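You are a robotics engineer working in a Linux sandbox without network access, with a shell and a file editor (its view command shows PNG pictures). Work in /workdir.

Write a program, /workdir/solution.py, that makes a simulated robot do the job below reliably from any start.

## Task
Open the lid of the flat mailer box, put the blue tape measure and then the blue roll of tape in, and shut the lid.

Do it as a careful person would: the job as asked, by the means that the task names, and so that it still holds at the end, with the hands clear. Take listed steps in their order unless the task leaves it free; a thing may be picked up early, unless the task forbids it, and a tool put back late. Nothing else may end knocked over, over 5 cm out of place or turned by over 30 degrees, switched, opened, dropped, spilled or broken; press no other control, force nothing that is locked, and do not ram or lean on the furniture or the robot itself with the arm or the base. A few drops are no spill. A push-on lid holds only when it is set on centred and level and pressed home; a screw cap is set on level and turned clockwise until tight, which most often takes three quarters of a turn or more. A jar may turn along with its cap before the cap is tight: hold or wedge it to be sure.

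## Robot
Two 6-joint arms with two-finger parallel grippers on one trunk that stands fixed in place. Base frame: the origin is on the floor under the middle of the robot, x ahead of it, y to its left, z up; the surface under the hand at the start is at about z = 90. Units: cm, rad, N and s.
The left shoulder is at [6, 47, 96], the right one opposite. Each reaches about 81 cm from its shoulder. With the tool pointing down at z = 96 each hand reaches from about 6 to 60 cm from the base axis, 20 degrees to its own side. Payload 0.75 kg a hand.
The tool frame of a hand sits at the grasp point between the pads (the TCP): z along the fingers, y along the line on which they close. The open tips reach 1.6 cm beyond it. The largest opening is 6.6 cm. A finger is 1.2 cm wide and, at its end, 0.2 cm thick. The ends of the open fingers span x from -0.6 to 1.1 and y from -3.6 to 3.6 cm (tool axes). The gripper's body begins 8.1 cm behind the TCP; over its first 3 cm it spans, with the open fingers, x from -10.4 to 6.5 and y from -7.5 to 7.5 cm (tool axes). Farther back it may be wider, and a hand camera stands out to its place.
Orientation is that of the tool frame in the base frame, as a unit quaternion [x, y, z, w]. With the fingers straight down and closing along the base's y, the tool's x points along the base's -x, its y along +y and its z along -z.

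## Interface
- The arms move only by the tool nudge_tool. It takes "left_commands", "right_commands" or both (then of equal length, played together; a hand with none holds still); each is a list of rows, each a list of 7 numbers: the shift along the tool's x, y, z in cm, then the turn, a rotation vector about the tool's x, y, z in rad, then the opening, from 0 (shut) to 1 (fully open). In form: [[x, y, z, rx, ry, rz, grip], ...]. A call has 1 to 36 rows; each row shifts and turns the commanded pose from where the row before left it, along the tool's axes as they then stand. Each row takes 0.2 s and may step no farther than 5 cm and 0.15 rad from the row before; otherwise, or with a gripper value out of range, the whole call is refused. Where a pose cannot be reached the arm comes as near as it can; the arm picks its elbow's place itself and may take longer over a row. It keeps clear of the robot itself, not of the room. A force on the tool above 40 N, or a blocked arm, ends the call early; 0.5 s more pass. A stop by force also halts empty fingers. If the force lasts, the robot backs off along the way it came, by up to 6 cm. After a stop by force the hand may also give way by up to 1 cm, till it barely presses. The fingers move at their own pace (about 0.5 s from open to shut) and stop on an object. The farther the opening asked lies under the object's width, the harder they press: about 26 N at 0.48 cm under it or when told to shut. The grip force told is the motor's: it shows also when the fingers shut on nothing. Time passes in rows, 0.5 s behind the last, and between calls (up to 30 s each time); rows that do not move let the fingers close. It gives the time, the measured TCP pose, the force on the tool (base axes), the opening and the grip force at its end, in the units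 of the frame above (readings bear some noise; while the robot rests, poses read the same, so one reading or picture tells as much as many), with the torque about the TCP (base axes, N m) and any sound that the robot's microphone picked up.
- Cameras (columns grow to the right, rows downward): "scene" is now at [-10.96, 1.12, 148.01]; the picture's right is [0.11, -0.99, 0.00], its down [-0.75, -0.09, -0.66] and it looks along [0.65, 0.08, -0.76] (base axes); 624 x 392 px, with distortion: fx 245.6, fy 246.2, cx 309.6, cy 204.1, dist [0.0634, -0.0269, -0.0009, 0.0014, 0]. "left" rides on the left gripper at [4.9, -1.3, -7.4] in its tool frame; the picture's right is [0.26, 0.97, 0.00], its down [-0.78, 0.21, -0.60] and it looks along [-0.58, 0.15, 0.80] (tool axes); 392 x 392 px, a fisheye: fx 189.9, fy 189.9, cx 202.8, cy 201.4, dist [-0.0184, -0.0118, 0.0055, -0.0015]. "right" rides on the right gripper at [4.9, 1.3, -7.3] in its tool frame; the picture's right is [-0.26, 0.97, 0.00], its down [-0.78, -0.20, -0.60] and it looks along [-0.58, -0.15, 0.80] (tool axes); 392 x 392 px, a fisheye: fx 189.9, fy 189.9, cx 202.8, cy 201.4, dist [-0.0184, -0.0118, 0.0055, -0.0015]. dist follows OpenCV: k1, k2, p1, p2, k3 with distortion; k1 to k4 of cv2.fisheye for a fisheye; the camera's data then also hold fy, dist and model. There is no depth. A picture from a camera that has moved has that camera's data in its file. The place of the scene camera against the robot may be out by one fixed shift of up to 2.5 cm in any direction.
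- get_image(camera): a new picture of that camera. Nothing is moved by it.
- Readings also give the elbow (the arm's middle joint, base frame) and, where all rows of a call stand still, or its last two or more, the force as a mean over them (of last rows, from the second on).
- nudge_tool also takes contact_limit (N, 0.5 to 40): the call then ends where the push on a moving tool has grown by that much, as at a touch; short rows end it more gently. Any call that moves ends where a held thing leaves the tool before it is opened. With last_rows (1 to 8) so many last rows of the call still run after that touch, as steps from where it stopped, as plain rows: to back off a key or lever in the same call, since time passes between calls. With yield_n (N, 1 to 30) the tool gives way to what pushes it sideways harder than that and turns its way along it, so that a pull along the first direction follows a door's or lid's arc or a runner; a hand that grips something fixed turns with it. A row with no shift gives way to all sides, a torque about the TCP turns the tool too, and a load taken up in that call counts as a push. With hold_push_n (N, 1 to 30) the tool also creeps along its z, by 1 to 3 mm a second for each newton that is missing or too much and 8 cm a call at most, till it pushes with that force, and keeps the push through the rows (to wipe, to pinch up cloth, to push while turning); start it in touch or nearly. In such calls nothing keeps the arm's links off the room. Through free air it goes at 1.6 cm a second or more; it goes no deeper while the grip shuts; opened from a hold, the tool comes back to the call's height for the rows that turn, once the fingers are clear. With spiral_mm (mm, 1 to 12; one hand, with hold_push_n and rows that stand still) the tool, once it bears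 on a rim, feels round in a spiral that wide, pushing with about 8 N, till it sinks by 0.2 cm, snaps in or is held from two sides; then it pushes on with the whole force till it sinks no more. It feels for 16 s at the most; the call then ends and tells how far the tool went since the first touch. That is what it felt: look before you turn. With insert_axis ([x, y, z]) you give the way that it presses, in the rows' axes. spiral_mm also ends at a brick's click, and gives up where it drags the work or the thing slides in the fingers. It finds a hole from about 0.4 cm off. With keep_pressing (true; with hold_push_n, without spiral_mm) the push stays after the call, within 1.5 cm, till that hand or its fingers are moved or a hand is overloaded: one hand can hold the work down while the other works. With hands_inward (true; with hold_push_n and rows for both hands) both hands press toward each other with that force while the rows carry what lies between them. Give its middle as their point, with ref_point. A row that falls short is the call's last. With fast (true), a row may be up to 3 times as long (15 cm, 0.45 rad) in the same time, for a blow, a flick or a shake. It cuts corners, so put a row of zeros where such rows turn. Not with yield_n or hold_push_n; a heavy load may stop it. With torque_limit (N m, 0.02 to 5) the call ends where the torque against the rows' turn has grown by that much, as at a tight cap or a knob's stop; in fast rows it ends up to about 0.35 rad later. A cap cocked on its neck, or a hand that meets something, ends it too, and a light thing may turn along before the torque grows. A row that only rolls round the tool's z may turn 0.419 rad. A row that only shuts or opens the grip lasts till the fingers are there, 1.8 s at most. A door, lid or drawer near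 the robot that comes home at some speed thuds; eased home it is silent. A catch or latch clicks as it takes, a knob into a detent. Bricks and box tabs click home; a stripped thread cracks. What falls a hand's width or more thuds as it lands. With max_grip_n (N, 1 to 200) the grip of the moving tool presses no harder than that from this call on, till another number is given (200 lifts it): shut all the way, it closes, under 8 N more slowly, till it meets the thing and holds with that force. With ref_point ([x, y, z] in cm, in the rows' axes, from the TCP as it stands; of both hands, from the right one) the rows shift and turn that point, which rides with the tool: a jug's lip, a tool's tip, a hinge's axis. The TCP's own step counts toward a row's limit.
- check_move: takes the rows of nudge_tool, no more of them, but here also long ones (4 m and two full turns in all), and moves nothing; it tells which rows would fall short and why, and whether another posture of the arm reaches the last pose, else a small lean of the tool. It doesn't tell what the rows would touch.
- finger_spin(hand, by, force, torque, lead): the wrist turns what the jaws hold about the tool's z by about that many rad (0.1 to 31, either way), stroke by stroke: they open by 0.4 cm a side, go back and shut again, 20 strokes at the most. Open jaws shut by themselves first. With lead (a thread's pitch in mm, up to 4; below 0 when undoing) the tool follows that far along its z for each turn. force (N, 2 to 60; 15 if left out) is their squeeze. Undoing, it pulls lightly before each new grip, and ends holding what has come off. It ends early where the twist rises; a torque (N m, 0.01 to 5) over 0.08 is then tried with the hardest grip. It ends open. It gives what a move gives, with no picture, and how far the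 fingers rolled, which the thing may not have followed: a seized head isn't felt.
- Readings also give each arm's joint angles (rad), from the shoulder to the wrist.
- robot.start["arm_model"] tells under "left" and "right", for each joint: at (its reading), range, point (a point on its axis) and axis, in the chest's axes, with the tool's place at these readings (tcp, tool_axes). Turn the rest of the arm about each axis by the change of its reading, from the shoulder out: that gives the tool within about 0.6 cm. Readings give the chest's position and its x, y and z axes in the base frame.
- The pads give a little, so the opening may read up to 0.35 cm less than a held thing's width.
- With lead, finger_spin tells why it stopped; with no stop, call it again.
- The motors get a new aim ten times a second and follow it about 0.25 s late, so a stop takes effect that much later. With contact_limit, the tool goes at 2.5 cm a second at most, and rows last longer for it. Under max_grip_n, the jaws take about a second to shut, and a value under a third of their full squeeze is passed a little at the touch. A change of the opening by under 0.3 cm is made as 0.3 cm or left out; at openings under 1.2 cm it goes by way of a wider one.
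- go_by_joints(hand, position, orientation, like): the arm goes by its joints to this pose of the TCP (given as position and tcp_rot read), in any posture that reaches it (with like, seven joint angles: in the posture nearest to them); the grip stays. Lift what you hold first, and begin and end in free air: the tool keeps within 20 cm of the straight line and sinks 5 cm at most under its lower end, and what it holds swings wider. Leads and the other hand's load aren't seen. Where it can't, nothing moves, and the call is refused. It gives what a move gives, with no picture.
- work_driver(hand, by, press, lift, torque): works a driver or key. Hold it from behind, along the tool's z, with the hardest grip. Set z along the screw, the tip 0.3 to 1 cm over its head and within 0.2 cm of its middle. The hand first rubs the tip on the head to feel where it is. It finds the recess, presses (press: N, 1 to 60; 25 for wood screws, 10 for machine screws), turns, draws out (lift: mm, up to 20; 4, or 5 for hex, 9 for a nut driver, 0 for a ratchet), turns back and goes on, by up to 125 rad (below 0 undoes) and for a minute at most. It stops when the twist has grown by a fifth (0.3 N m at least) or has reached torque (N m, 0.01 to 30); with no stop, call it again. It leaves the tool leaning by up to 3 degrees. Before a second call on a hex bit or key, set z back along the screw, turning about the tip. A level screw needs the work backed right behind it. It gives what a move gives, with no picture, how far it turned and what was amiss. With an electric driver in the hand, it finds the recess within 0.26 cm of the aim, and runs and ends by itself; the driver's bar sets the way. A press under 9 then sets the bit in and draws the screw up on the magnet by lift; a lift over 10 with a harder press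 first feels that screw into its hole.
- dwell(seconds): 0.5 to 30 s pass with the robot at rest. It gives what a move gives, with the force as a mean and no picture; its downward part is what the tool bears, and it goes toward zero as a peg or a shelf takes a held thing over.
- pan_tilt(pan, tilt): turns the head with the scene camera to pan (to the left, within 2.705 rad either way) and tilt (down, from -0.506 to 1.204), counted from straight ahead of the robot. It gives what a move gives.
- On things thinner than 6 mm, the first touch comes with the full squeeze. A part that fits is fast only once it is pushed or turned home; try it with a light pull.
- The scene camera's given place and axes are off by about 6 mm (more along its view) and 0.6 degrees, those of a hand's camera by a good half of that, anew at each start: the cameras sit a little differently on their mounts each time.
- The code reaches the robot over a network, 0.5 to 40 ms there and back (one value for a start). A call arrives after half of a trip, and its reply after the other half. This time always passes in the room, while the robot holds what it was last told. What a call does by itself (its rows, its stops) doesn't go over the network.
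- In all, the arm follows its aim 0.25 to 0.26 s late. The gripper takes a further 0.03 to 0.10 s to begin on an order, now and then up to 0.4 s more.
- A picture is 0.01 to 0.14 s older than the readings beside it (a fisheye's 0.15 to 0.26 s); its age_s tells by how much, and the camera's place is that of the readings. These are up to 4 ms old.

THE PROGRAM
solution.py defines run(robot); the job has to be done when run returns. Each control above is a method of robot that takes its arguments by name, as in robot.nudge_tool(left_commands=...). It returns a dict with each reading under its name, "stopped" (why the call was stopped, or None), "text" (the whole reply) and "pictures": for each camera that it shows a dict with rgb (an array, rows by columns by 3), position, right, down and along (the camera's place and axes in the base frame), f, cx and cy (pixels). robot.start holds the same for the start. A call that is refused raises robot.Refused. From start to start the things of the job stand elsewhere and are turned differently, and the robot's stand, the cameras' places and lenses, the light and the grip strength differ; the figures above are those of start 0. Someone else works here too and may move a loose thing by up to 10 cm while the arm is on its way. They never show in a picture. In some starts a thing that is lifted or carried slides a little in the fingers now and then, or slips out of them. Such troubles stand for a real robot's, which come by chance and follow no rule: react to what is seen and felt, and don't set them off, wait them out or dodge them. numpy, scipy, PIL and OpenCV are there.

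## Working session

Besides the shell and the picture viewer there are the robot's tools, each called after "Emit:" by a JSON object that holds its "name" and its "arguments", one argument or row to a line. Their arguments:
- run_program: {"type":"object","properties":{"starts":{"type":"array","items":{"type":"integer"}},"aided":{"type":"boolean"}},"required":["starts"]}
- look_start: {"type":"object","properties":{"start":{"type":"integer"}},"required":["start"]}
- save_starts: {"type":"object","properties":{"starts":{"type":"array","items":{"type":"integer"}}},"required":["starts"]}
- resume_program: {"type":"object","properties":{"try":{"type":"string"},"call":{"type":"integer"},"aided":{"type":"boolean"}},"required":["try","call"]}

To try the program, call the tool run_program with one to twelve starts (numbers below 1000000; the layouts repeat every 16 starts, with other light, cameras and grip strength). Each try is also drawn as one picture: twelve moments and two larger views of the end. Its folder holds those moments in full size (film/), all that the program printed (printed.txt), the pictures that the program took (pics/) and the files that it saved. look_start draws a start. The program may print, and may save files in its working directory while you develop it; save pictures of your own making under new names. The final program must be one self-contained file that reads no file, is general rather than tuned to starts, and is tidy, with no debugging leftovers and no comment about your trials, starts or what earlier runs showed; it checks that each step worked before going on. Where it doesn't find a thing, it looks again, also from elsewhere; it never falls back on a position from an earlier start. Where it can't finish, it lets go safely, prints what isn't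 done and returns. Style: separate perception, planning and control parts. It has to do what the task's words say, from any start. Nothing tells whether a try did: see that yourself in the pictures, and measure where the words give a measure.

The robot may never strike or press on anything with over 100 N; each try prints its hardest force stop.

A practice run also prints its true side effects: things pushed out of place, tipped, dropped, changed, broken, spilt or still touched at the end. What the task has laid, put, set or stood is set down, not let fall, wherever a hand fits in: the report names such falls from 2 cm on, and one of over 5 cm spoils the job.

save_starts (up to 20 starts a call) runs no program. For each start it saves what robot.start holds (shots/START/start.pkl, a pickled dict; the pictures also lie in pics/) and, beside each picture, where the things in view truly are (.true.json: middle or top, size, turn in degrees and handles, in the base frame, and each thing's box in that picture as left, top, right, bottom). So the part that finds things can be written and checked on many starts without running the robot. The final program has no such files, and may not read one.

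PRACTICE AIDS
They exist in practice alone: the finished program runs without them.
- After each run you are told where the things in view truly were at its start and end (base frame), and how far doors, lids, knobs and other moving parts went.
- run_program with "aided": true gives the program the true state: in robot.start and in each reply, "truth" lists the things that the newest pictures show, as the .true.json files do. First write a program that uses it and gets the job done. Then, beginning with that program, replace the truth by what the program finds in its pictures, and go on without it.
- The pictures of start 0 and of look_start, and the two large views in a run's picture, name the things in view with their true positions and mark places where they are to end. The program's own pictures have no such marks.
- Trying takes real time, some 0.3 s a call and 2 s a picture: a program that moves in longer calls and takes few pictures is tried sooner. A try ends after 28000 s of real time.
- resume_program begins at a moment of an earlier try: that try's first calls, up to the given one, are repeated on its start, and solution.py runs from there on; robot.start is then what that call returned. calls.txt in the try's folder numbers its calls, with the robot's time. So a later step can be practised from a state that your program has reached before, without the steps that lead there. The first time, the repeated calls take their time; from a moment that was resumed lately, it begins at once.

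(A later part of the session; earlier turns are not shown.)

```bash
cd /workdir && cat src/d_plan.py
```

```text
# ======================================================================================
# Planning
# ======================================================================================

ARM_RADIUS = 4.0
NO_WAY = 1000.0


def shortfall(value, wanted):
    """Cost of having less of a margin than wanted: 0 when there is enough, 1 when there is none."""
    return np.maximum(1 - value / wanted, 0) ** 2


class Arm:
    """Elbow-up inverse kinematics of one arm, to judge poses by."""

    def __init__(self, side, start):
        model = start["arm_model"][side]
        points = np.array(model["point"]) + start["chest position"]
        self.shoulder = points[1]
        upper, fore = points[3] - points[1], points[5] - points[3]
        self.upper, self.fore = length(upper), length(fore)
        self.hand = length(np.array(model["tcp"]) - model["point"][5])
        self.limits = np.array(model["range"])[[1, 3, 4, 5, 6]]
        self.shoulder_zero = model["at"][1] + np.arctan2(upper[2], upper[0])
        self.elbow_zero = model["at"][3] - np.arccos(dot(unit(upper), unit(fore)))

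    def posture(self, poses):
        """Elbow, wrist, and the angles of the five joints after the first."""
        pointing = poses[..., :3, 2]
        wrist = origin(poses) - self.hand * pointing
        span = wrist - self.shoulder
        outward = unit(span * (1, 1, 0))
        reach = length(span)
        cosine = (self.upper ** 2 + reach ** 2 - self.fore ** 2) / (2 * self.upper * reach)
        rise = np.arcsin(span[..., 2] / reach) + np.arccos(np.clip(cosine, -1, 1))
        upper = outward * np.cos(rise)[..., None] + Z * np.sin(rise)[..., None]
        elbow = self.shoulder + self.upper * upper
        fore = unit(wrist - elbow)
        elbow_axis, wrist_axis = np.cross(Z, outward), unit(np.cross(fore, pointing))

        def angle_about(axis, a, b):
            return np.arctan2(dot(np.cross(a, b), axis), dot(a, b))

        joints = np.stack([self.shoulder_zero - rise, self.elbow_zero + angle_about(elbow_axis, upper, fore),
                           angle_about(fore, elbow_axis, wrist_axis), angle_about(wrist_axis, fore, pointing),
                           angle_about(pointing, wrist_axis, poses[..., :3, 1])], -1)
        return elbow, wrist, joints

    def strain(self, poses):
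        """Cost of poses near the end of the reach, a joint's limit or a singular posture."""
        _, wrist, joints = self.posture(poses)
        span = wrist - self.shoulder
        to_limit = np.minimum(joints - self.limits[:, 0], self.limits[:, 1] - joints)
        margins = np.stack([(self.upper + self.fore - 0.6 - length(span)) / 3.0,
                            (length(span[..., :2]) - 9) / 10.0,
                            (span[..., 0] + 3) / 8.0,
                            (joints[..., 3] - 0.25) / 0.35,
                            (to_limit[..., [0, 1, 3]].min(-1) - 0.04) / 0.2,
                            (to_limit[..., [2, 4]].min(-1) - 0.2) / 0.6], -1)
        return 3 * shortfall(margins, 1).sum(-1) + NO_WAY * (margins.min(-1) < 0)

    def link_points(self, poses):
        """Points along the forearm and the upper arm."""
        elbow, wrist, _ = self.posture(poses)
        steps = np.linspace(0, 1, 6)[:, None]
        return np.concatenate([wrist[..., None, :] + steps * (elbow - wrist)[..., None, :],
                               elbow[..., None, :] + steps[1:4] * (self.shoulder - elbow)[..., None, :]], -2)


@dataclass
class Room:
    """What a hand has to keep clear of: known blocks, and other clutter (anything with a distance)."""
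    blocks: list
    clutter: object

    def distance(self, points):
        return np.min([solid.distance(points) for solid in self.blocks + [self.clutter]], 0)

    def clearance(self, poses, balls):
        return (self.distance(transform(poses, balls[:, :3])) - balls[:, 3]).min(-1)

    def rate(self, arm, poses, balls):
        """The arm's strain at each pose, and the clearance of the arm and of these balls round the tool."""
        strain, clearance = arm.strain(poses), np.full(len(poses), 4.0)
        fit = strain < NO_WAY
        if fit.any():
            links = arm.link_points(poses[fit])
            link_room = np.minimum(self.distance(links), links[..., 2] - BENCH_Z).min(-1) - ARM_RADIUS
            clearance[fit] = np.min([self.clearance(poses[fit], balls), link_room, over_bench(poses[fit], BODY_BALLS)], 0)
        return strain, clearance

    def cost(self, arm, poses, balls):
        strain, clearance = self.rate(arm, poses, balls)
        return strain + crowding(clearance)


def over_bench(poses, balls):
    return (transform(poses, balls[:, :3])[..., 2] - balls[:, 3]).min(-1) - BENCH_Z


def crowding(clearance):
    return 2 * shortfall(clearance, 4.0) + 20 * shortfall(clearance, 1.8)


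def between(start, end, long_way=False):
    """Poses on a straight line; the lean from straight down and the yaw change evenly along it."""
    def lean_and_yaw(pose):
        pointing = pose[:3, 2]
        lean = unit(np.cross(-Z, pointing)) * np.arccos(np.clip(-pointing[2], -1, 1))
        level = twist(-lean) @ pose @ DOWN
        return lean, np.arctan2(level[1, 0], level[0, 0])

    (lean0, yaw0), (lean1, yaw1) = lean_and_yaw(start), lean_and_yaw(end)
    swing = wrap(yaw1 - yaw0)
    if long_way:
        swing -= np.sign(swing) * 2 * np.pi
    way = origin(end) - origin(start)
    count = int(max(length(way) / 1.5, (abs(swing) + length(lean1 - lean0)) / 0.1)) + 1
    part = np.arange(1, count + 1) / count
    return (shift(*(origin(start) + part[:, None] * way).T) @ twist(lean0 + part[:, None] * (lean1 - lean0))
            @ turn(Z, yaw0 + part * swing) @ DOWN)


def bowed(route, by):
    """The route, bent sideways by that much in its middle."""
    sideways = unit(np.cross(Z, origin(route[-1]) - origin(route[0])))
    return shift(*np.outer(sideways, by * np.sin(np.linspace(0, np.pi, len(route))))) @ route


def best_heights(arm, room, route, balls, keep_low=False):
    """The cheapest way to follow a route while going up and down as needed, and its cost.

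    The arm sags on its way, so every cm of clearance counts, up to five or so.
    """
    ends = route[[0, -1], 2, 3]
    levels = np.unique(np.append(np.arange(ends.min(), BENCH_Z + 35), ends))
    first, last = np.searchsorted(levels, ends)
    poses = shift(z=levels - route[:, 2, 3:]) @ route[:, None]
    strain, clearance = room.rate(arm, poses.reshape(-1, 4, 4), balls)
    margin, height_cost = (0.7, 0.04) if keep_low else (0, 0)
    clearance = np.minimum(clearance - margin, over_bench(poses, balls).ravel() + margin)
    costs = (0.03 + 0.5 * strain + 0.1 * np.exp(np.minimum((4 - clearance) / 0.8, 7))).reshape(len(route), -1)
    costs += height_cost * (levels - levels[0])
    total, trail = np.where(np.arange(len(levels)) == first, 0, np.inf), []
    for cost in costs:
        summed = np.cumsum(cost) - cost / 2
        ways = total + np.abs(summed[:, None] - summed) + (cost[:, None] + cost) / 2
        trail.append(ways.argmin(1))
        total = ways.min(1)
    path, level = [], last
    for column, entries in zip(poses[::-1], trail[::-1]):
        path += [column[k] for k in dict.fromkeys((level, entries[level]))]
        level = entries[level]
    return total[last], np.array(path[::-1])


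def fall_risk(room, route, load):
    """Cost of carrying a load far, above other things, or near the bench's edge."""
    below = transform(route, load[:, :3]) * (1, 1, 0) + (BENCH_Z + 2) * Z
    to_things, to_edge = room.distance(below).min(-1), below[..., 0].min(-1) - BENCH_FRONT
    return np.sum(shortfall(to_things, 7.0) + 8 * shortfall(to_edge, 12.0)) + 0.1 * length(np.diff(origin(route), axis=0)).sum()


def plan_travel(arm, room, start, goal, balls, load=None):
    """A free path from start to goal: straight, with the wrist going either way round, or by a point aside.

    A load (balls in the tool frame) is carried low, and round other things rather than over them.
    Out of a strained posture the best way is taken, whatever it costs.
    """
    routes = [np.array([start, *between(start, goal, long_way)]) for long_way in (False, True)]
    for x, y in itertools.product((27, 36), (14, 28, 42)):
        aside = shift(x, np.sign(arm.shoulder[1]) * y, BENCH_Z + 20) @ DOWN
        routes.append(np.array([start, *between(start, aside), *between(aside, goal)]))
    if load is not None:
        routes += [bowed(route, by) for route in routes[:2] for by in (-12, -8, -4, 4, 8, 12)]

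    def rated(route):
        if load is None:
            return best_heights(arm, room, route, balls)
        cost, path = best_heights(arm, room, route, np.vstack([balls, load]), keep_low=True)
        return cost + fall_risk(room, route, load), path

    cost, path = min(map(rated, routes), key=lambda way: way[0])
    if cost > NO_WAY > arm.strain(start):
        raise Trouble("there is no free way for the arm")
    return path[1:]


# ---- the lid ----

FORK_DEPTH, FORK_STANDOFF, SAG = 3.2, 6.5, 0.6


def fork_pose(box, lid_angle, flip, radius, pitch, slant):
    """Tool pose with the lid's edge midway between the open fingers, at this radius from the hinge.

    pitch tips the fingers out of the lid's plane, slant turns them within it. The pose is a little high,
    as the fingers hang lower than they are read, and the upper one must not press on the lid.
    """
    tip = TIP_REACH * np.cos(slant)
    inward = FORK_DEPTH - tip * np.cos(pitch) + FULL_OPENING / 2 * np.abs(np.sin(pitch))
    above = tip * np.sin(pitch) - FORK_DEPTH * np.tan(pitch) / 2
    return (shift(z=SAG) @ box.lid_pose(lid_angle) @ shift(radius, HALF_LENGTH - inward, above)
            @ turn(X, pitch) @ turn(Z, slant) @ turn(X, np.pi / 2) @ turn(Z, flip))


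def backed_off(pose):
    return pose @ shift(z=-FORK_STANDOFF)


@dataclass
class Swing:
    """How the fork stands on the lid at each angle of a swing."""
    angles: np.ndarray
    flip: float
    stands: np.ndarray    # radius, pitch and slant

    def poses(self, box, angles):
        order = np.argsort(self.angles)
        stand = [np.interp(angles, self.angles[order], values) for values in self.stands[order].T]
        return fork_pose(box, angles, self.flip, *stand)


def plan_swing(arm, room, box, end_angle, leave_at_end):
    """The cheapest way to fork the lid where it is and to swing it to end_angle.

    The nearer the fork is to the hinge, the more it drags the box along.
    """
    angles = np.linspace(box.lid, end_angle, int(abs(end_angle - box.lid) / (13 * DEG)) + 2)
    radius, pitch, slant = grid((15.5, 18, 20.5, 23), np.arange(-30, 36, 7.2) * DEG, np.arange(-40, 51, 10) * DEG)
    stands = np.column_stack([radius, pitch, slant])
    change = length((stands[:, None] - stands) / (20, 1, 1))
    change = np.where(change < 13 * DEG, 10 * change ** 2, NO_WAY)
    stand_cost = 0.006 * (23 - radius) ** 2 + 2 * pitch ** 2 + 0.5 * slant ** 2
    balls = hand_balls(FULL_OPENING)

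    def costs(flip, angle):
        poses = fork_pose(box, angle, flip, radius, pitch, slant)
        lid = replace(box, lid=angle).lid_block(half_thickness=2.0)
        body_room = (lid.distance(transform(poses, BODY_BALLS[:, :3])) - BODY_BALLS[:, 3]).min(-1)
        cost = room.cost(arm, poses, balls) + crowding(body_room + 1) + stand_cost
        if angle == angles[0] or (angle == angles[-1] and leave_at_end):
            return 2 * cost + room.cost(arm, backed_off(poses), balls)
        return cost

    def cheapest(flip):
        total, trail = costs(flip, angles[0]), []
        for angle in angles[1:]:
            trail.append(np.argmin(total + change, 1))
            total = costs(flip, angle) + np.min(total + change, 1)
        picks = [total.argmin()]
        for back in reversed(trail):
            picks.insert(0, back[picks[0]])
        return total.min(), Swing(angles, flip, stands[picks])

    cost, swing = min(map(cheapest, (0, np.pi)), key=lambda way: way[0])
    if cost >= NO_WAY:
        raise Trouble("the lid is out of reach")
    return swing


# ---- places to show the hand and to look from ----

def leaning(points, heading, lean):
    """Tool poses that point down and forward along the heading, with the hand's camera at the back."""
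    return shift(*np.moveaxis(points, -1, 0)) @ turn(Z, heading) @ turn(Y, -lean) @ DOWN


def heading_from(arm, points):
    outward = points - arm.shoulder
    return np.arctan2(outward[..., 1], outward[..., 0])


def plan_show(arm, room, box, eye):
    """Poses over the shut lid in which the eye sees both fingertips against it; one for each of some places."""
    x, y, skew, lean = grid(np.arange(-10, 11, 4.0), np.arange(-16, 17, 4.0), np.arange(-30, 61, 15) * DEG, LEANS)
    on_lid = transform(box.pose(), np.column_stack([x, y, np.full(len(x), WALL_HEIGHT)]))
    sight = unit(eye - on_lid)
    points = on_lid + sight * 7.5 / sight[:, 2:]
    poses = leaning(points, heading_from(arm, points) + skew, lean)
    body = transform(poses, BODY_BALLS[:, :3]) - points[:, None]
    in_line = length(np.cross(body, sight[:, None])) - BODY_BALLS[:, 3]
    cost = (room.cost(arm, poses, hand_balls(FULL_OPENING)) + 10 * shortfall(in_line.min(1), 3.0)
            + 3 * dot(poses[:, :3, 1], sight) ** 2 + 3 * dot(poses[:, :3, 2], sight) ** 2
            + 4 * shortfall(box.depth_inside(on_lid), 9.0))
    best = [np.argmin(cost + NO_WAY * (y != row)) for row in np.unique(y)]
    return [poses[index] for index in sorted(best, key=cost.item)[:3] if cost[index] < NO_WAY]


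def plan_look(arm, room, point):
    """A pose from which the hand's camera looks down at a point on the bench, or None."""
    back, height, skew, lean = grid((0, 4, 8), (16, 20, 24), np.arange(-60, 61, 20) * DEG, LEANS[:4])
    heading = heading_from(arm, point) + skew
    ahead = np.column_stack([np.cos(heading), np.sin(heading), 0 * heading])
    above = point * (1, 1, 0) + (BENCH_Z + height)[:, None] * Z
    poses = leaning(above - (back + 18 * np.tan(lean))[:, None] * ahead, heading, lean)
    cost = (room.cost(arm, poses, hand_balls(FULL_OPENING)) + lean_cost(lean)
            + 0.1 * np.abs(back - 4) + 0.05 * height + 0.3 * skew ** 2)
    return poses[cost.argmin()] if cost.min() < 20 else None


def search_points(box):
    """Places to look at for a thing that is missing: in the box, and round about beside it."""
    return [np.array([box.x + ahead, box.y + aside, BENCH_Z]) for aside in (32, 10, -10, 48) for ahead in (-6, 8)]


# ---- the things ----

LEANS = np.array([0, 10, 20, 28, 36, 44]) * DEG
HOVER, OVER, BESIDE, AROUND, GRIPPING = range(5)
CARRY_HEIGHT = 4.0    # the least at which a thing in a sagging hand clears the edge of the box's floor


def grip_pose(shape, yaw, along, lean):
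    """Tool pose in a thing's frame; the hand leans back about the line on which the fingers close."""
    height = shape.tip_height + 0.6 * np.cos(lean) + TIP_HALF_WIDTH * np.abs(np.sin(lean))
    return (shift(y=shape.grip_middle) @ turn(Z, yaw) @ shift(along, 0, height) @ turn(Y, -lean) @ DOWN
            @ shift(-PAD_MIDDLE, 0, 0.6 - TIP_REACH))


def grip_stations(shape, yaw, along, lean):
    """The tool's poses on its way to a grip: HOVER, just OVER the thing, down BESIDE it, AROUND it, GRIPPING."""
    gripping, short = (grip_pose(shape, yaw, along - back, lean) for back in (0, shape.run_in))
    over = shift(z=shape.height - shape.tip_height + 1.3) @ short
    return np.array([shift(z=1.5) @ over @ shift(z=-3.5), over, shift(z=0.6) @ short, shift(z=0.6) @ gripping, gripping])


def lean_cost(lean):
    return 4 * lean ** 2


def release_opening(shape):
    return min(shape.width + 2.0, FULL_OPENING)


def load_balls(shape, in_thing):
    """Balls in the tool frame that cover a held thing."""
    points = shape.hull[::2] - unit(shape.hull[::2] - shape.hull.mean(0)) * 0.8
    return np.column_stack([to_local(in_thing, points), np.ones(len(points))])


def worst_cost(arm, room, pose_sets, balls):
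    """For alternatives that each pass through one pose of each set, the cost of their worst pose."""
    cost = room.cost(arm, pose_sets[0], balls)
    for poses in pose_sets[1:]:
        fit = cost < NO_WAY
        cost[fit] = np.maximum(cost[fit], room.cost(arm, poses[fit], balls))
    return cost


@dataclass
class Grip:
    stations: np.ndarray
    opening: float
    cost: float

    @property
    def in_thing(self):
        return self.stations[GRIPPING]


def plan_grip(arm, room, thing, lean):
    shape = thing.shape
    yaw, along = grid(shape.grip_yaws, shape.grip_shifts)
    stations = grip_stations(shape, yaw, along, lean)
    poses = thing.pose() @ stations
    wrist_roll = arm.posture(poses[GRIPPING])[2][:, 4]
    grips = []
    for opening in shape.openings:
        cost = (worst_cost(arm, room, [*poses, shift(z=5) @ poses[GRIPPING]], hand_balls(opening))
                + np.abs(along - shape.grip_shifts[0]) + (FULL_OPENING - opening) + 0.2 * wrist_roll ** 2 + lean_cost(lean))
        grips.append(Grip(stations[:, cost.argmin()], opening, cost.min()))
    return min(grips, key=lambda grip: grip.cost)


def plan_lift(arm, room, start, balls):
    """Poses that lift a held thing, and take it a little away from whatever stands close beside it."""
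    aside = np.column_stack(grid(np.arange(-3, 4.0), np.arange(-3, 4.0)))
    stages = [shift(*(part * aside).T, 1.5 + part * (CARRY_HEIGHT - 1.5)) @ start for part in (0.2, 0.5, 1)]
    cost = sum(room.cost(arm, poses, balls) for poses in stages) + 0.1 * length(aside)
    return [shift(z=1.5) @ start, stages[-1][cost.argmin()]]


def drop_options(arm, room, box, shape, in_thing, count):
    """Good poses in the box for a thing that is held so, and their costs."""
    balls = hand_balls(release_opening(shape))
    held_heading = np.arctan2(-in_thing[0, 1], in_thing[1, 1])

    def rate(options, rises):
        across, along, skew = options.T
        spots = transform(box.pose(), np.column_stack([across, along, np.full(len(along), CARD)]))
        places = shift(*spots.T) @ turn(Z, heading_from(arm, spots) + skew - held_heading)
        cost = worst_cost(arm, room, [shift(z=rise) @ places @ in_thing for rise in rises], balls)
        gap = room.distance(transform(places, shape.hull[::2])).min(-1)
        return places, cost + crowding(1.3 * gap) + 0.3 * skew ** 2 + 6 * shortfall(HALF_LENGTH - along, 12.0)

    options = np.column_stack(grid(np.arange(-10, 10.1, 2.0), np.arange(-16, 14.1, 2.0), np.arange(-45, 46, 15) * DEG))
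    options = options[np.argsort(rate(options, [0])[1])[:count]]
    steps = np.column_stack(grid((-0.7, 0, 0.7), (-0.7, 0, 0.7), np.array([-5, 0, 5]) * DEG))
    places, cost = rate((options[:, None] + steps).reshape(-1, 3), [0, 5, 10])
    best = cost.reshape(count, -1).argmin(1) + len(steps) * np.arange(count)
    return places[best], cost[best]


def hindrance(arm, room, box, later_shape):
    """A function that tells how much harder a thing's place in the box makes it to put in a later one."""
    balls = np.vstack([hand_balls(FULL_OPENING), (0, 0, 0, later_shape.width / 2 - 0.5)])
    tools, costs = [], []
    for lean in LEANS:
        in_thing = grip_pose(later_shape, 0, 0, lean)
        places, cost = drop_options(arm, room, box, later_shape, in_thing, 40)
        tools.append(places @ in_thing)
        costs.append(cost + lean_cost(lean))
    costs = np.concatenate(costs)
    best = np.argsort(costs)[:150]
    centres = transform(np.concatenate(tools)[best], balls[:, :3])

    def extra_cost(block):
        return np.min(costs[best] + crowding((block.distance(centres) - balls[:, 3]).min(-1))) - costs.min()

    return extra_cost


def plan_drop(arm, room, box, shape, in_thing, extra_cost=None):
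    """The best pose in the box for a thing that is held so, and its cost."""
    places, cost = drop_options(arm, room, box, shape, in_thing, 90 if extra_cost else 20)
    if extra_cost:
        cost += [extra_cost(Block(place, shape.hull.min(0), shape.hull.max(0))) for place in places]
    return places[cost.argmin()], cost.min()


def plan_transfer(arm, room, box, thing, extra_cost):
    """A grip that suits both the place where the thing is and a place in the box."""
    grips = [plan_grip(arm, room, thing, lean) for lean in LEANS]
    costs = [grip.cost + plan_drop(arm, room, box, thing.shape, grip.in_thing, extra_cost)[1] for grip in grips]
    if min(costs) >= NO_WAY:
        raise Trouble(f"the {thing.shape.name} cannot be reached and brought into the box")
    return grips[int(np.argmin(costs))]
```

```bash
cd /workdir && cat src/a_head.py src/b_models.py
```

```text
"""Open the flat mailer box, put the tape measure and then the roll of tape in, and shut it.

The box has no wall at one end. A hand slides its open fingers round the lid's edge there, like a
fork, and swings the lid. If the other hand does the packing, the first one keeps the lid up;
otherwise it lays the lid right back and takes it up again afterwards.

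Parts: geometry, models, perception, planning, control, the job.
Lengths are in cm, angles in rad; a pose is a 4 x 4 matrix, and most functions take stacks of them.
"""
import itertools
from dataclasses import dataclass, field, replace

import cv2
import numpy as np
from scipy import ndimage, optimize
from scipy.spatial.transform import Rotation

# ======================================================================================
# Geometry
# ======================================================================================

X, Y, Z = np.eye(3)
DEG = np.pi / 180


def shift(x=0.0, y=0.0, z=0.0):
    """Pose that only translates."""
    offset = np.stack(np.broadcast_arrays(x, y, z), -1)
    pose = np.tile(np.eye(4), offset.shape[:-1] + (1, 1))
    pose[..., :3, 3] = offset
    return pose


def twist(vector):
    """Pose that only rotates, by a rotation vector."""
    vector = np.asarray(vector, float)
    pose = np.tile(np.eye(4), vector.shape[:-1] + (1, 1))
    matrices = Rotation.from_rotvec(vector.reshape(-1, 3)).as_matrix()
    pose[..., :3, :3] = matrices.reshape(vector.shape[:-1] + (3, 3))
    return pose


def turn(axis, angle):
    return twist(np.multiply.outer(angle, axis))


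def rotation_vector(pose):
    return Rotation.from_matrix(pose[..., :3, :3]).as_rotvec()


def origin(pose):
    return pose[..., :3, 3]


def transform(pose, points):
    """Points (n, 3) given in the pose's frame, as (..., n, 3) in the outer frame."""
    return points @ np.swapaxes(pose[..., :3, :3], -1, -2) + pose[..., None, :3, 3]


def to_local(pose, points):
    return (points - origin(pose)) @ pose[:3, :3]


def length(vectors):
    return np.linalg.norm(vectors, axis=-1)


def unit(vectors):
    return vectors / np.maximum(length(vectors), 1e-9)[..., None]


def dot(a, b):
    return np.sum(a * b, -1)


def wrap(angle):
    return (angle + np.pi) % (2 * np.pi) - np.pi


def ramp(values, zero, one):
    """0 at zero, 1 at one, and no more or less beyond them."""
    return np.clip((values - zero) / (one - zero), 0, 1)


def grid(*axes):
    """All combinations of the values, as one flat array for each axis."""
    return [a.ravel() for a in np.meshgrid(*axes, indexing="ij")]


DOWN = turn(Y, np.pi)


@dataclass
class Block:
    """A cuboid that spans low..high in the frame of its pose."""
    pose: np.ndarray
    low: tuple
    high: tuple

    def distance(self, points):
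        local = to_local(self.pose, points)
        beyond = np.maximum(np.array(self.low) - local, local - np.array(self.high))
        return length(np.maximum(beyond, 0)) + np.minimum(beyond.max(-1), 0)

    def corners(self):
        return transform(self.pose, np.array(list(itertools.product(*zip(self.low, self.high)))))


class Trouble(Exception):
    """A step cannot be done."""


# ======================================================================================
# Models of the box, the things and the hand
# ======================================================================================

BENCH_Z, BENCH_FRONT, LEFT_HANDS_LIMIT = 90.0, 20.0, -30.0
HALF_DEPTH, HALF_LENGTH, WALL_HEIGHT, CARD = 14.5, 21.0, 8.8, 0.4
FLAP_LENGTH, FLAP_ANGLE = 7.0, 43 * DEG
LID_STOP = 150 * DEG

# What a surface looks like. DARK is black or blue, a HOLE is anything but blue.
NOTHING, BROWN, WHITE, WOOD, DARK, BRASS, BLUE, HOLE, BLACK_PART, BLUE_PART = range(10)


def cuboid(xs, ys, zs):
    return np.column_stack(grid(xs, ys, zs)).astype(float)


@dataclass
class Box:
    """The mailer box. Its x runs from the hinge to the front wall, its y to the open end."""
    x: float
    y: float
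    heading: float
    lid: float = 0.0
    z: float = BENCH_Z

    def pose(self):
        return shift(self.x, self.y, self.z) @ turn(Z, self.heading)

    def lid_pose(self, angle):
        """The lid's frame: x from the hinge to the free edge, z out of its outer face."""
        return self.pose() @ shift(-HALF_DEPTH, 0, WALL_HEIGHT + CARD / 2) @ turn(Y, -angle)

    def lid_block(self, half_thickness=CARD / 2):
        return Block(self.lid_pose(self.lid), (0, -HALF_LENGTH, -half_thickness),
                     (2 * HALF_DEPTH, HALF_LENGTH, half_thickness))

    def flap_block(self):
        """The small flap at the open end, which stands out from the hinge wall."""
        crease = self.pose() @ shift(0.3 - HALF_DEPTH, HALF_LENGTH - 0.3) @ turn(Z, FLAP_ANGLE)
        return Block(crease, (0, -CARD / 2, 0.5), (FLAP_LENGTH, CARD / 2, WALL_HEIGHT))

    def wall_blocks(self):
        """Hinge wall, front wall and the closed end."""
        d, l, h, pose = HALF_DEPTH, HALF_LENGTH, WALL_HEIGHT, self.pose()
        return [Block(pose, (-d, -l, 0), (CARD - d, l, h)), Block(pose, (d - CARD, -l, 0), (d, l, h)),
                Block(pose, (-d, -l, 0), (d, CARD - l, h))]

    def depth_inside(self, points):
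        """How far points lie inside the outline of the box, seen from above."""
        local = np.abs(to_local(self.pose(), points))
        return np.minimum(HALF_DEPTH - local[..., 0], HALF_LENGTH - local[..., 1])

    def holds(self, thing):
        return self.depth_inside(thing.middle()) > 1.5

    def is_near(self, other):
        return (np.hypot(self.x - other.x, self.y - other.y) < 2.5 and abs(self.heading - other.heading) < 6 * DEG
                and abs(self.lid - other.lid) < 10 * DEG)

    def patches(self, eye):
        """Convex patches (points, look) as an eye above the box sees them, from back to front."""
        pose = self.pose()
        x, y, _ = to_local(pose, eye)
        walls = list(zip(self.wall_blocks(), (x < -HALF_DEPTH, x > HALF_DEPTH, y < -HALF_LENGTH), (WHITE, WHITE, BROWN)))
        floor = cuboid((-HALF_DEPTH, HALF_DEPTH), (-HALF_LENGTH, HALF_LENGTH), (CARD,))
        return ([(transform(pose, floor), WHITE)]
                + [(wall.corners(), lining) for wall, from_outside, lining in walls if not from_outside]
                + [(self.flap_block().corners(), WHITE)]
                + [(wall.corners(), BROWN) for wall, from_outside, _ in walls if from_outside]
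                + [(self.lid_block().corners(), BROWN)])


@dataclass(frozen=True, eq=False)
class Shape:
    """A thing in one way of resting: what it looks like, and how it is to be gripped."""
    name: str
    faces: tuple          # (points, look, normal) from back to front; with a normal, seen from that side only
    hull: np.ndarray
    yaws: np.ndarray      # the yaws at which it looks different
    least_blue: float     # square cm of blue that show from any side
    width: float          # between the fingers
    grip_yaws: tuple
    grip_shifts: tuple    # of the fingers from its middle
    grip_middle: float    # the y midway between the places that they press on
    tip_height: float     # of the fingertips over its foot
    run_in: float         # the fingers come down this far short of their place, and slide in from there
    openings: tuple

    @property
    def height(self):
        return self.hull[:, 2].max()


def arc(radius, count, end=2 * np.pi):
    angles = np.linspace(0, end, count, endpoint=end < 2 * np.pi)
    return radius * np.column_stack([np.cos(angles), np.sin(angles)])


def prism(outline, *levels):
    return np.array([(x, y, z) for z in levels for x, y in outline])


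def placed(faces, pose):
    return tuple((transform(pose, points), look, None if normal is None else pose[:3, :3] @ normal)
                 for points, look, normal in faces)


def roll_body(pose):
    """Faces and hull of the roll: a blue ring round a card core."""
    hull = prism(arc(2.75, 16), -0.95, 0.95)
    holes = [(prism(arc(1.9, 16), 0.95 * side), HOLE, side * Z) for side in (-1, 1)]
    return placed([(hull, BLUE_PART, None), *holes], pose), transform(pose, hull)


def measure_body(pose, ends):
    """Faces and hull of the tape measure: a black D with blue side discs, and a blue button and a brass hook at these ends."""
    outline = np.vstack([arc(3.5, 11, np.pi) - (0, 0.2), [(-3.5, -3.35), (3.5, -3.35)]])
    disc, label = (arc(radius, 12) + (0, 0.1) for radius in (2.8, 1.7))
    back, front = [(prism(disc, -1.7, 1.7), BLUE_PART, None)], []
    for end in ends:
        shoulder = shift(0, -0.2) @ turn(Z, -end * 42 * DEG) @ turn(X, -np.pi / 2)
        button = transform(shoulder, prism(arc(0.75, 8), 3.4, 3.95))
        back.append((button, BLUE_PART, None))
        hook = cuboid((3.5 * end,), (-3.1, -1.6), (-0.95, 0.95))
        front += [(button, BLUE_PART, shoulder[:3, 2]), (hook, BRASS if len(ends) == 1 else NOTHING, end * X)]
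    for side in (-1, 1):
        front += [(prism(disc, 1.4 * side, 1.7 * side), BLUE_PART, side * Z), (prism(label, 1.7 * side), NOTHING, side * Z)]
    faces = back + [(prism(outline, -1.4, 1.4), BLACK_PART, None)] + front
    return placed(faces, pose), transform(pose, prism(outline, -1.65, 1.65))


def lying_measure(button_end):
    """On its side it is wider than the open fingers. They slide in askew, till they wedge its base and its plain shoulder."""
    return Shape("tape measure", *measure_body(shift(z=1.65), (button_end,)), yaws=2 * EIGHTHS, least_blue=2.5,
                 width=6.0, grip_yaws=((90 - 74 * button_end) * DEG,), grip_shifts=(-1.6,), grip_middle=-0.45,
                 tip_height=1.3, run_in=3.0, openings=(6.6,))


EIGHTHS = np.arange(-4, 4) * np.pi / 8
ROLL = Shape("roll of tape", *roll_body(shift(z=0.95)), yaws=np.zeros(1), least_blue=2.0,
             width=5.5, grip_yaws=np.arange(24) * 15 * DEG, grip_shifts=(0.0,), grip_middle=0,
             tip_height=0.45, run_in=2.2, openings=(6.6,))
MEASURE = Shape("tape measure", *measure_body(shift(z=3.35) @ turn(X, np.pi / 2), (-1, 1)), yaws=EIGHTHS, least_blue=0.4,
                width=3.25, grip_yaws=(0, np.pi), grip_shifts=(0, -1, 1), grip_middle=0,
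                tip_height=3.1, run_in=0, openings=(6.6, 5.4))
MEASURE_LYING = (lying_measure(1), lying_measure(-1))


@dataclass
class Thing:
    shape: Shape
    x: float
    y: float
    yaw: float = 0.0
    z: float = BENCH_Z

    @classmethod
    def at(cls, shape, pose):
        return cls(shape, pose[0, 3], pose[1, 3], np.arctan2(pose[1, 0], pose[0, 0]), pose[2, 3])

    def pose(self):
        return shift(self.x, self.y, self.z) @ turn(Z, self.yaw)

    def middle(self):
        return np.array([self.x, self.y, self.z + self.shape.height / 2])

    def block(self):
        return Block(self.pose(), self.shape.hull.min(0), self.shape.hull.max(0))

    def is_near(self, other):
        return (self.shape is other.shape and np.hypot(self.x - other.x, self.y - other.y) < 1.6
                and abs(wrap(self.yaw - other.yaw)) < 15 * DEG)

    def patches(self, eye):
        return [(points, look) for points, look, normal in placed(self.shape.faces, self.pose())
                if normal is None or dot(normal, eye - points[0]) > 0]


FULL_OPENING, TIP_REACH, TIP_HALF_WIDTH, PAD_MIDDLE = 6.6, 1.6, 0.85, 0.25
FINGER_SECTIONS = ((1.25, 0.5, 0.35), (0.2, 0.75, 0.45), (-1.3, 1.0, 0.65), (-3.0, 1.25, 0.9),
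                   (-5.0, 1.55, 1.2), (-7.0, 1.5, 1.3))
BODY_BALLS = np.array([(x, y, -9.7, 1.8) for x in (-0.8, 1.1) for y in (-6, -3, 0, 3, 6)]
                      + [(5.2, y, -7.9, 1.4) for y in (-1.3, 1.3)]
                      + [(-8.7, 0, -11.3, 3.1), (-5, 0, -12, 2.2), (3.3, 0, -9, 1.6),
                         (0, 0, -13.5, 3.2), (0, 0, -17, 3.5)])


def finger_balls(opening):
    """Balls (x, y, z, radius) in the tool frame that cover both fingers."""
    return np.array([(PAD_MIDDLE + k * spread, side * (opening / 2 + radius), z, radius)
                     for z, spread, radius in FINGER_SECTIONS for k in (-1, 0, 1) for side in (-1, 1)])


def hand_balls(opening):
    return np.vstack([finger_balls(opening), BODY_BALLS])


def placed_balls(pose, balls):
    return np.column_stack([transform(pose, balls[:, :3]), balls[:, 3]])


@dataclass
class Fingertips:
    """The ends of both fingers, each with a rim of the brown lid that shows round it."""
    pose: np.ndarray
    opening: float

    def patches(self, eye):
        def section(side, z, half_width, thickness, rim=0.0):
            return cuboid((PAD_MIDDLE - half_width - rim, PAD_MIDDLE + half_width + rim),
                          (side * (self.opening / 2 - rim), side * (self.opening / 2 + thickness + rim)), (z,))

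        rims = [(np.vstack([section(side, TIP_REACH + 1.5, 0.3, 0.15, 0.6), section(side, -0.3, 0.9, 0.7, 0.6)]), BROWN)
                for side in (-1, 1)]
        tips = [(np.vstack([section(side, TIP_REACH, 0.3, 0.15), section(side, -2.5, 1.6, 1.4)]), DARK) for side in (-1, 1)]
        return [(transform(self.pose, points), look) for points, look in rims + tips]
```

```bash
cd /workdir && for s in 98 103; do echo "== $s"; cat runs/038_start$s/printed.txt | cut -c1-260; grep -v ' box ' runs/038_start$s/log.txt | cut -c1-230; done
```

```text
== 98
Trying the tape measure again: tipped on purpose.
Trying the roll of tape again: the left hand was stopped: stopped in row 5 (left hand): the held thing left the tool; the commanded pose is now the measured one.
Trying the roll of tape again: the left hand was stopped: stopped in row 1 (left hand): the held thing left the tool; the commanded pose is now the measured one.
Trying the roll of tape again: the left hand was stopped: stopped in row 1 (left hand): the held thing left the tool; the commanded pose is now the measured one.
Trying the roll of tape again: the left hand was stopped: stopped in row 6 (left hand): the held thing left the tool; the commanded pose is now the measured one.
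Trying the roll of tape again: the left hand was stopped: stopped in row 7 (left hand): the held thing left the tool; the commanded pose is now the measured one.
Done: both things are in the box, and its lid is shut.
#2 s0 find_box [ 40.9 -10.5  -4.3   0. ] err [-0.2  1.8  0.7  0. ] offset [ 0.   0.  -0.1]
#3 s1 survey roll [32.2 21.4 90.   0. ] err [-0.6  1.9  0.   0. ] tape [44.9 22.  90.  32.4] err [-0.5  2.   0.  -1.6]
#5 s2 calibrate True [ 41.9 -11.7  -4.3   0. ] err [0.8 0.6 0.7 0. ] offset [ 0.9 -1.3 -0.1]
#8 s4 survey roll [33.2 20.2 90.   0. ] err [0.4 0.7 0.  0. ] tape [45.7 20.7 90.  32.8] err [ 0.3  0.7  0.  -1.2]
#14 s6 forked left 3.141592653589793 [18 18 20 23 23 23 23 23 23 23 23 23 23] [ 35  28  20  13   6  -1  -1  -1  -1  -8 -16 -23 -30] [0 0 0 0 0 0 0 0 0 0 0 0 0]
#30 s14 survey roll [33.2 20.2 90.   0. ] err [0.4 0.7 0.  0. ] tape [45.7 20.7 90.  32.4] err [ 0.3  0.7  0.  -1.6]
#33 s15 close tape [45.3 19.9 90.6 39. ] err [-0.1 -0.1  0.6  5. ] hand [ 45.5  20.4 103.8]
#37 s16 close tape [45.3 20.  90.7 39.5] err [-0.1  0.   0.7  5.5] hand [ 45.4  20.  100.4]
#39 s16 lower True [-0.  -0.1  0.1] [ 2.6 -0.7  6. ]
#41 s16 fingers 0 3.17 at [45.4 20.  95.5] lean 10
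#45 s17 fingers 6.6 6.58 at [43.5 21.9 95.6] lean 41
MISHAP tipped
#47 s17 fingers 6.6 6.57 at [ 43.4  22.1 103.3] lean 41
#51 s19 survey roll [33.2 20.2 90.   0. ] err [0.4 0.7 0.  0. ] tapeM [43.1 23.3 90.  32.6] err [ 0.6  0.7  0.  -1.4]
#55 s20 close tapeM [42.2 22.  90.1 38.4] err [-0.3 -0.6  0.1  4.4] hand [ 48.2  24.7 101.3]
#58 s21 close tapeM [42.2 22.1 90.1 38.6] err [-0.3 -0.5  0.1  4.6] hand [ 47.5  23.6 100.1]
#63 s22 close tapeM [44.4 17.1 90.2 46.5] err [ 0.2 -0.5  0.2 12.5] hand [46.6 23.4 96.5]
#66 s23 close tapeM [43.9 17.1 90.  35.6] err [-0.3 -0.5 -0.   1.6] hand [ 48.4  19.2 101.4]
#70 s24 close tapeM [43.9 17.2 90.1 36.7] err [-0.3 -0.4  0.1  2.7] hand [48.3 18.2 96.2]
#74 s24 lower True [ 0.1 -0.1  0.8] [ 2.1 -3.   6.6]
#81 s24 fingers 0 6.22 at [45.3 17.2 92.9] lean 2
#87 s25 touch_down [0.2 0.1 0.2] aim [ 0.  -0.   0.2] [ 11.1 -14.7  13.5]
#89 s26 fingers 6.6 6.6 at [37.9  4.2 93.5] lean 0
#92 s27 close tapeM [ 39.1   3.   90.3 150.2] err [-0.2  0.1 -0.1 -8.8] hand [ 37.9   4.2 103.4]
#96 s29 survey roll [33.2 20.2 90.   0. ] err [0.4 0.7 0.  0. ]
#99 s30 close roll [32.7 19.3 90.2  0. ] err [-0.1 -0.2  0.2  0. ] hand [ 31.2  23.8 100. ]
#103 s31 close roll [32.9 19.6 90.1  0. ] err [0.1 0.1 0.1 0. ] hand [31.6 21.5 95.4]
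#105 s31 lower True [-0.1 -0.2  0.1] [ 1.6 -1.1  6.9]
#109 s31 fingers 0 5.03 at [32.8 19.8 92.4] lean 28
  #112 STOP stopped in row 5 (left hand): the held thing left the tool; the commanded pose is now the measured one 
#113 s32 fingers 6.6 6.58 at [ 32.9  19.8 103.4] lean 26
#117 s34 survey roll [33.5 19.9 90.   0. ] err [0.4 0.7 0.  0. ]
#120 s35 close roll [33.1 18.9 90.1  0. ] err [-0.  -0.3  0.1  0. ] hand [ 31.6  23.4 100.3]
#124 s36 close roll [33.2 19.4 90.1  0. ] err [0.1 0.2 0.1 0. ] hand [31.9 21.  95.3]
#127 s36 lower True [-0.  -0.   0.2] [ 1.2 -2.1  8.1]
#132 s36 fingers 0 5.03 at [33.  19.6 92.4] lean 29
  #135 STOP stopped in row 1 (left hand): the held thing left the tool; the commanded pose is now the measured one 
#136 s37 fingers 6.6 6.58 at [32.9 19.7 95.3] lean 27
#140 s39 survey roll [33.4 20.2 90.   0. ] err [0.4 0.6 0.  0. ]
#143 s40 close roll [32.9 19.4 90.2  0. ] err [-0.1 -0.2  0.2  0. ] hand [ 31.4  23.8 100.2]
#147 s41 close roll [33.2 19.5 90.   0. ] err [ 0.2 -0.1  0.   0. ] hand [31.7 21.5 95.3]
#150 s41 lower True [ 0.  -0.1  0. ] [ 0.7 -2.1  7.2]
#154 s41 fingers 0 5.03 at [33.  19.8 92.2] lean 28
  #157 STOP stopped in row 1 (left hand): the held thing left the tool; the commanded pose is now the measured one 
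#158 s42 fingers 6.6 6.58 at [32.7 19.9 95.4] lean 26
#162 s44 survey roll [33.1 20.5 90.   0. ] err [0.4 0.7 0.  0. ]
#165 s45 close roll [32.6 19.6 90.2  0. ] err [-0.1 -0.2  0.2  0. ] hand [ 31.1  24.  100.2]
#169 s46 close roll [32.9 19.9 90.   0. ] err [0.2 0.1 0.  0. ] hand [31.5 21.7 95.3]
#171 s46 lower True [ 0.  -0.2 -0. ] [ 1.  -1.7  6.5]
#175 s46 fingers 0 4.99 at [32.7 20.1 92.2] lean 29
  #178 STOP stopped in row 6 (left hand): the held thing left the tool; the commanded pose is now the measured one 
#179 s47 fingers 6.6 6.58 at [ 34.8  19.6 105.4] lean 28
#183 s49 survey roll [41.7 18.9 90.   0. ] err [0.4 0.7 0.  0. ]
#186 s50 close roll [41.3 17.7 90.3  0. ] err [ 0.  -0.5  0.3  0. ] hand [ 40.7  22.9 100.3]
#190 s51 close roll [41.4 18.1 90.3  0. ] err [ 0.1 -0.1  0.3  0. ] hand [40.7 20.  95.5]
#193 s51 lower True [-0.  -0.1  0.2] [ 2.2 -0.7  6.3]
#197 s51 fingers 0 5.56 at [41.3 18.5 92.7] lean 29
  #200 STOP stopped in row 7 (left hand): the held thing left the tool; the commanded pose is now the measured one 
#201 s52 fingers 6.6 6.6 at [49.2 15.3 99.8] lean 27
#205 s54 survey roll [47.4 17.9 90.   0. ] err [0.5 0.8 0.  0. ]
#208 s55 close roll [47.  16.9 90.3  0. ] err [ 0.1 -0.2  0.3  0. ] hand [ 45.2  21.8 100. ]
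#212 s56 close roll [47.1 17.1 90.2  0. ] err [0.2 0.  0.2 0. ] hand [45.9 19.  95.6]
#215 s56 lower True [ 0.1 -0.  -0.1] [ 1.7 -1.   6.8]
#221 s56 fingers 0 5.78 at [46.9 17.2 92.5] lean 28
#227 s57 touch_down [ 0.4  0.  -0. ] aim [-0.   0.   0.2] [ 13.6 -16.7   6.8]
#229 s58 fingers 6.6 6.6 at [45.3 -2.1 92.8] lean 28
#232 s59 close roll [44.7 -2.6 90.7 18.5] err [-0.7 -0.1  0.3  0. ] hand [ 45.2  -1.9 103.4]
#233 s59 fingers 6.6 6.6 at [ 45.2  -2.  103.4] lean 28
#241 s61 forked left 3.141592653589793 [23 23 23 23 23 23 23 23 23 20 18 16 16] [-23 -16  -8  -1  -1  -1  -1  -1  -1   6  13  20  28] [-10 -10 -10   0   0   0   0   0   0   0   0   0   0]
cpu 164
== 103
Trying the tape measure again: tipped on purpose.
Trying the tape measure again: the left hand was stopped: stopped in row 5 (left hand): the held thing left the tool; the commanded pose is now the measured one.
Trying the tape measure again: the tape measure is not where it was.
Trying the tape measure again: the fingers met something on their way down.
Trying the tape measure again: the fingers met something on their way down.
Trying the tape measure again: the left hand was stopped: stopped in row 1 (left hand): the force on the tool passed its limit at 40 N (the readings are from after the stop); the commanded pose is now the measured one.
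Trying the tape measure again: the fingers met something on their way down.
Trying the tape measure again: the left hand was stopped: stopped in row 1 (left hand): the force on the tool passed its limit at 40 N (the readings are from after the stop); the commanded pose is now the measured one.
Stopped, as the tape measure could not be put in. Not done: put the tape measure in, put the roll of tape in, shut the lid.
#2 s0 find_box [ 41.4  -9.3 180.8   0. ] err [1.6 1.8 0.8 0. ] offset [ 0.   0.  -0.7]
#3 s1 survey tape [ 39.5  38.7  90.  -76.5] err [ 0.9  1.3  0.  -7.5] roll [46.9 20.7 90.   0. ] err [0.9 1.7 0.  0. ]
#5 s2 calibrate True [ 40.7 -10.7 180.8   0. ] err [0.9 0.4 0.8 0. ] offset [-0.7 -1.5 -0.7]
#8 s4 survey tape [ 38.8  37.2  90.  -76.6] err [ 0.2 -0.2  0.  -7.6] roll [46.2 19.2 90.   0. ] err [0.2 0.2 0.  0. ]
#13 s6 forked right 0 [23 23 23 23 23 23 23 23 23 23] [  6   6  -1  -1  -1  -1  -1  -8 -16 -23] [0 0 0 0 0 0 0 0 0 0]
#24 s13 survey tape [ 38.8  37.2  90.  -76.9] err [ 0.2 -0.2  0.  -7.9] roll [46.3 19.2 90.   0. ] err [0.3 0.2 0.  0. ]
#27 s14 close tape [ 38.8  36.7  90.3 -67.5] err [ 0.2 -0.7  0.3  1.5] hand [ 38.6  39.2 105. ]
#30 s15 close tape [ 38.6  36.9  90.4 -68.5] err [ 0.  -0.5  0.4  0.5] hand [ 38.7  37.1 100. ]
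#34 s15 lower True [ 0.1 -0.2  1. ] [ 0.1 -1.1  7. ]
#38 s15 fingers 0 3.16 at [38.5 37.1 95.3] lean 28
#42 s16 fingers 6.6 6.58 at [40.7 38.3 96.5] lean 49
MISHAP tipped
#44 s16 fingers 6.6 6.58 at [ 40.9  38.2 103.3] lean 50
#48 s18 survey tapeL [ 41.2  39.2  90.  -64.2] err [ 0.1 -0.   0.   2.8] roll [46.3 19.2 90.   0. ] err [0.3 0.2 0.  0. ]
#51 s19 close tapeM [ 41.7  38.2  89.8 -65.9] err [ 0.6 -1.  -0.2  1.1] hand [ 36.4  43.9 101.5]
#55 s20 close tapeM [ 40.9  39.   89.2 -65.4] err [-0.2 -0.2 -0.8  1.6] hand [ 42.2  31.8 100.9]
#60 s21 close tapeM [ 41.   38.9  89.6 -62.9] err [-0.1 -0.3 -0.4  4.1] hand [41.1 34.1 95.6]
#65 s21 lower True [ 0.  -0.   0.2] [ 1.5 -1.9  6.1]
#71 s21 fingers 0 5.97 at [41.  36.9 92.7] lean 29
  #73 STOP stopped in row 5 (left hand): the held thing left the tool; the commanded pose is now the measured one 
#74 s22 fingers 6.6 6.61 at [40.1 37.7 96.7] lean 29
#78 s24 survey tapeM [ 40.   41.   90.  -45.1] err [ 0.1 -0.   0.   1.9] roll [46.2 19.2 90.   0. ] err [0.2 0.2 0.  0. ]
#81 s25 close tapeL [ 40.1  40.4  89.4 -44.4] err [ 0.2 -0.6 -0.6  2.6] hand [ 41.5  37.  101.4]
#84 s26 close tapeM [ 40.4  40.2  89.8 -45.1] err [ 0.5 -0.8 -0.2  1.9] hand [ 34.   43.2 100.6]
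#87 s27 close tapeM [ 40.   40.5  89.2 -50.5] err [ 0.1 -0.5 -0.8 -3.5] hand [ 42.   36.2 101.2]
#92 s28 fingers 6.6 6.61 at [41.3 36.3 95.4] lean 1
#96 s30 survey tapeM [ 48.9  44.2  90.  -44.7] err [-0.  -0.   0.   1.3] roll [46.2 19.2 90.   0. ] err [0.2 0.2 0.  0. ]
#99 s31 close tapeM [ 49.1  43.8  89.2 -49.7] err [ 0.2 -0.4 -0.8 -3.7] hand [ 50.6  40.3 101.6]
#103 s32 close tapeM [ 49.1  44.   89.3 -45. ] err [ 0.2 -0.2 -0.7  1. ] hand [50.5 39.5 95.4]
  #106 STOP stopped in row 5 (left hand): the force on the tool changed by as much as was asked; the commanded pose now lies on the row's line, as far along as the tool got 15
  #107 STOP stopped in row 6 (left hand): the force on the tool changed by as much as was asked; the commanded pose now lies on the row's line, as far along as the tool got 22
#107 s32 lower False [ 0.6 -0.1  2.2] [-7.8  2.4 -3.1]
#108 s32 fingers 6.6 6.61 at [51.4 39.8 95. ] lean 2
#112 s34 survey tapeM [ 48.9  44.2  90.  -44.9] err [ 0.  -0.   0.   1.1] roll [46.3 19.2 90.   0. ] err [0.3 0.2 0.  0. ]
#115 s35 close tapeM [ 49.1  43.7  89.2 -46.6] err [ 0.2 -0.5 -0.8 -0.6] hand [ 50.6  40.2 101.5]
#119 s36 close tapeM [ 49.1  44.   89.3 -44.2] err [ 0.2 -0.2 -0.7  1.8] hand [50.8 39.5 95.4]
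  #122 STOP stopped in row 5 (left hand): the force on the tool changed by as much as was asked; the commanded pose now lies on the row's line, as far along as the tool got 15
  #123 STOP stopped in row 6 (left hand): the force on the tool changed by as much as was asked; the commanded pose now lies on the row's line, as far along as the tool got 22
#123 s36 lower False [ 0.4 -0.1  2.2] [-8.1  1.9 -1.8]
#124 s36 fingers 6.6 6.61 at [51.2 39.8 95. ] lean 2
#128 s38 survey tapeM [ 49.   44.2  90.  -45.4] err [0.1 0.  0.  0.6] roll [46.2 19.2 90.   0. ] err [0.2 0.2 0.  0. ]
#131 s39 close tapeM [ 49.   43.7  89.1 -47.5] err [ 0.1 -0.5 -0.9 -1.5] hand [ 50.6  40.2 101.6]
#135 s40 close tapeM [ 49.1  44.1  89.3 -44.8] err [ 0.2 -0.1 -0.7  1.2] hand [50.5 39.5 95.3]
  #138 STOP stopped in row 5 (left hand): the force on the tool changed by as much as was asked; the commanded pose now lies on the row's line, as far along as the tool got 15
#139 s40 lower True [ 0.4 -0.   2.1] [ 7.4  0.  20.8]
  #144 STOP stopped in row 1 (left hand): the force on the tool passed its limit at 40 N (the readings are from after the stop); the commanded pose is now the measured one 
#145 s40 fingers 6.6 6.61 at [51.  39.9 94.7] lean 5
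#149 s42 survey tapeM [ 49.1  44.2  90.  -44.5] err [0.2 0.  0.  1.5] roll [46.3 19.2 90.   0. ] err [0.3 0.2 0.  0. ]
#152 s43 close tapeM [ 49.1  43.7  89.3 -49.2] err [ 0.2 -0.5 -0.7 -3.2] hand [ 50.9  40.1 101.7]
#156 s44 close tapeM [ 48.9  44.   89.2 -42.3] err [ 0.  -0.2 -0.8  3.7] hand [50.5 39.5 95.6]
  #159 STOP stopped in row 5 (left hand): the force on the tool changed by as much as was asked; the commanded pose now lies on the row's line, as far along as the tool got 15
  #160 STOP stopped in row 6 (left hand): the force on the tool changed by as much as was asked; the commanded pose now lies on the row's line, as far along as the tool got 22
#160 s44 lower False [ 0.5 -0.2  2.2] [-7.1  0.7 -4.1]
#161 s44 fingers 6.6 6.61 at [51.4 39.8 94.9] lean 3
#165 s46 survey tapeM [ 49.   44.3  90.  -44. ] err [0.1 0.1 0.  2. ] roll [46.2 19.2 90.   0. ] err [0.2 0.2 0.  0. ]
#168 s47 close tapeM [ 49.1  43.7  89.2 -48.7] err [ 0.2 -0.5 -0.8 -2.7] hand [ 50.7  40.4 101.5]
#172 s48 close tapeM [ 49.   44.1  89.2 -43.3] err [ 0.1 -0.1 -0.8  2.7] hand [50.6 39.5 95.5]
  #175 STOP stopped in row 5 (left hand): the force on the tool changed by as much as was asked; the commanded pose now lies on the row's line, as far along as the tool got 15
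#176 s48 lower True [ 0.5 -0.1  2.3] [-1.  -0.3 18.5]
  #179 STOP stopped in row 1 (left hand): the force on the tool passed its limit at 40 N (the readings are from after the stop); the commanded pose is now the measured one 
#180 s48 fingers 6.6 6.61 at [51.3 39.9 94.7] lean 5
#182 s48 fingers 6.6 6.61 at [ 51.4  39.9 101.6] lean 4
cpu 205
```

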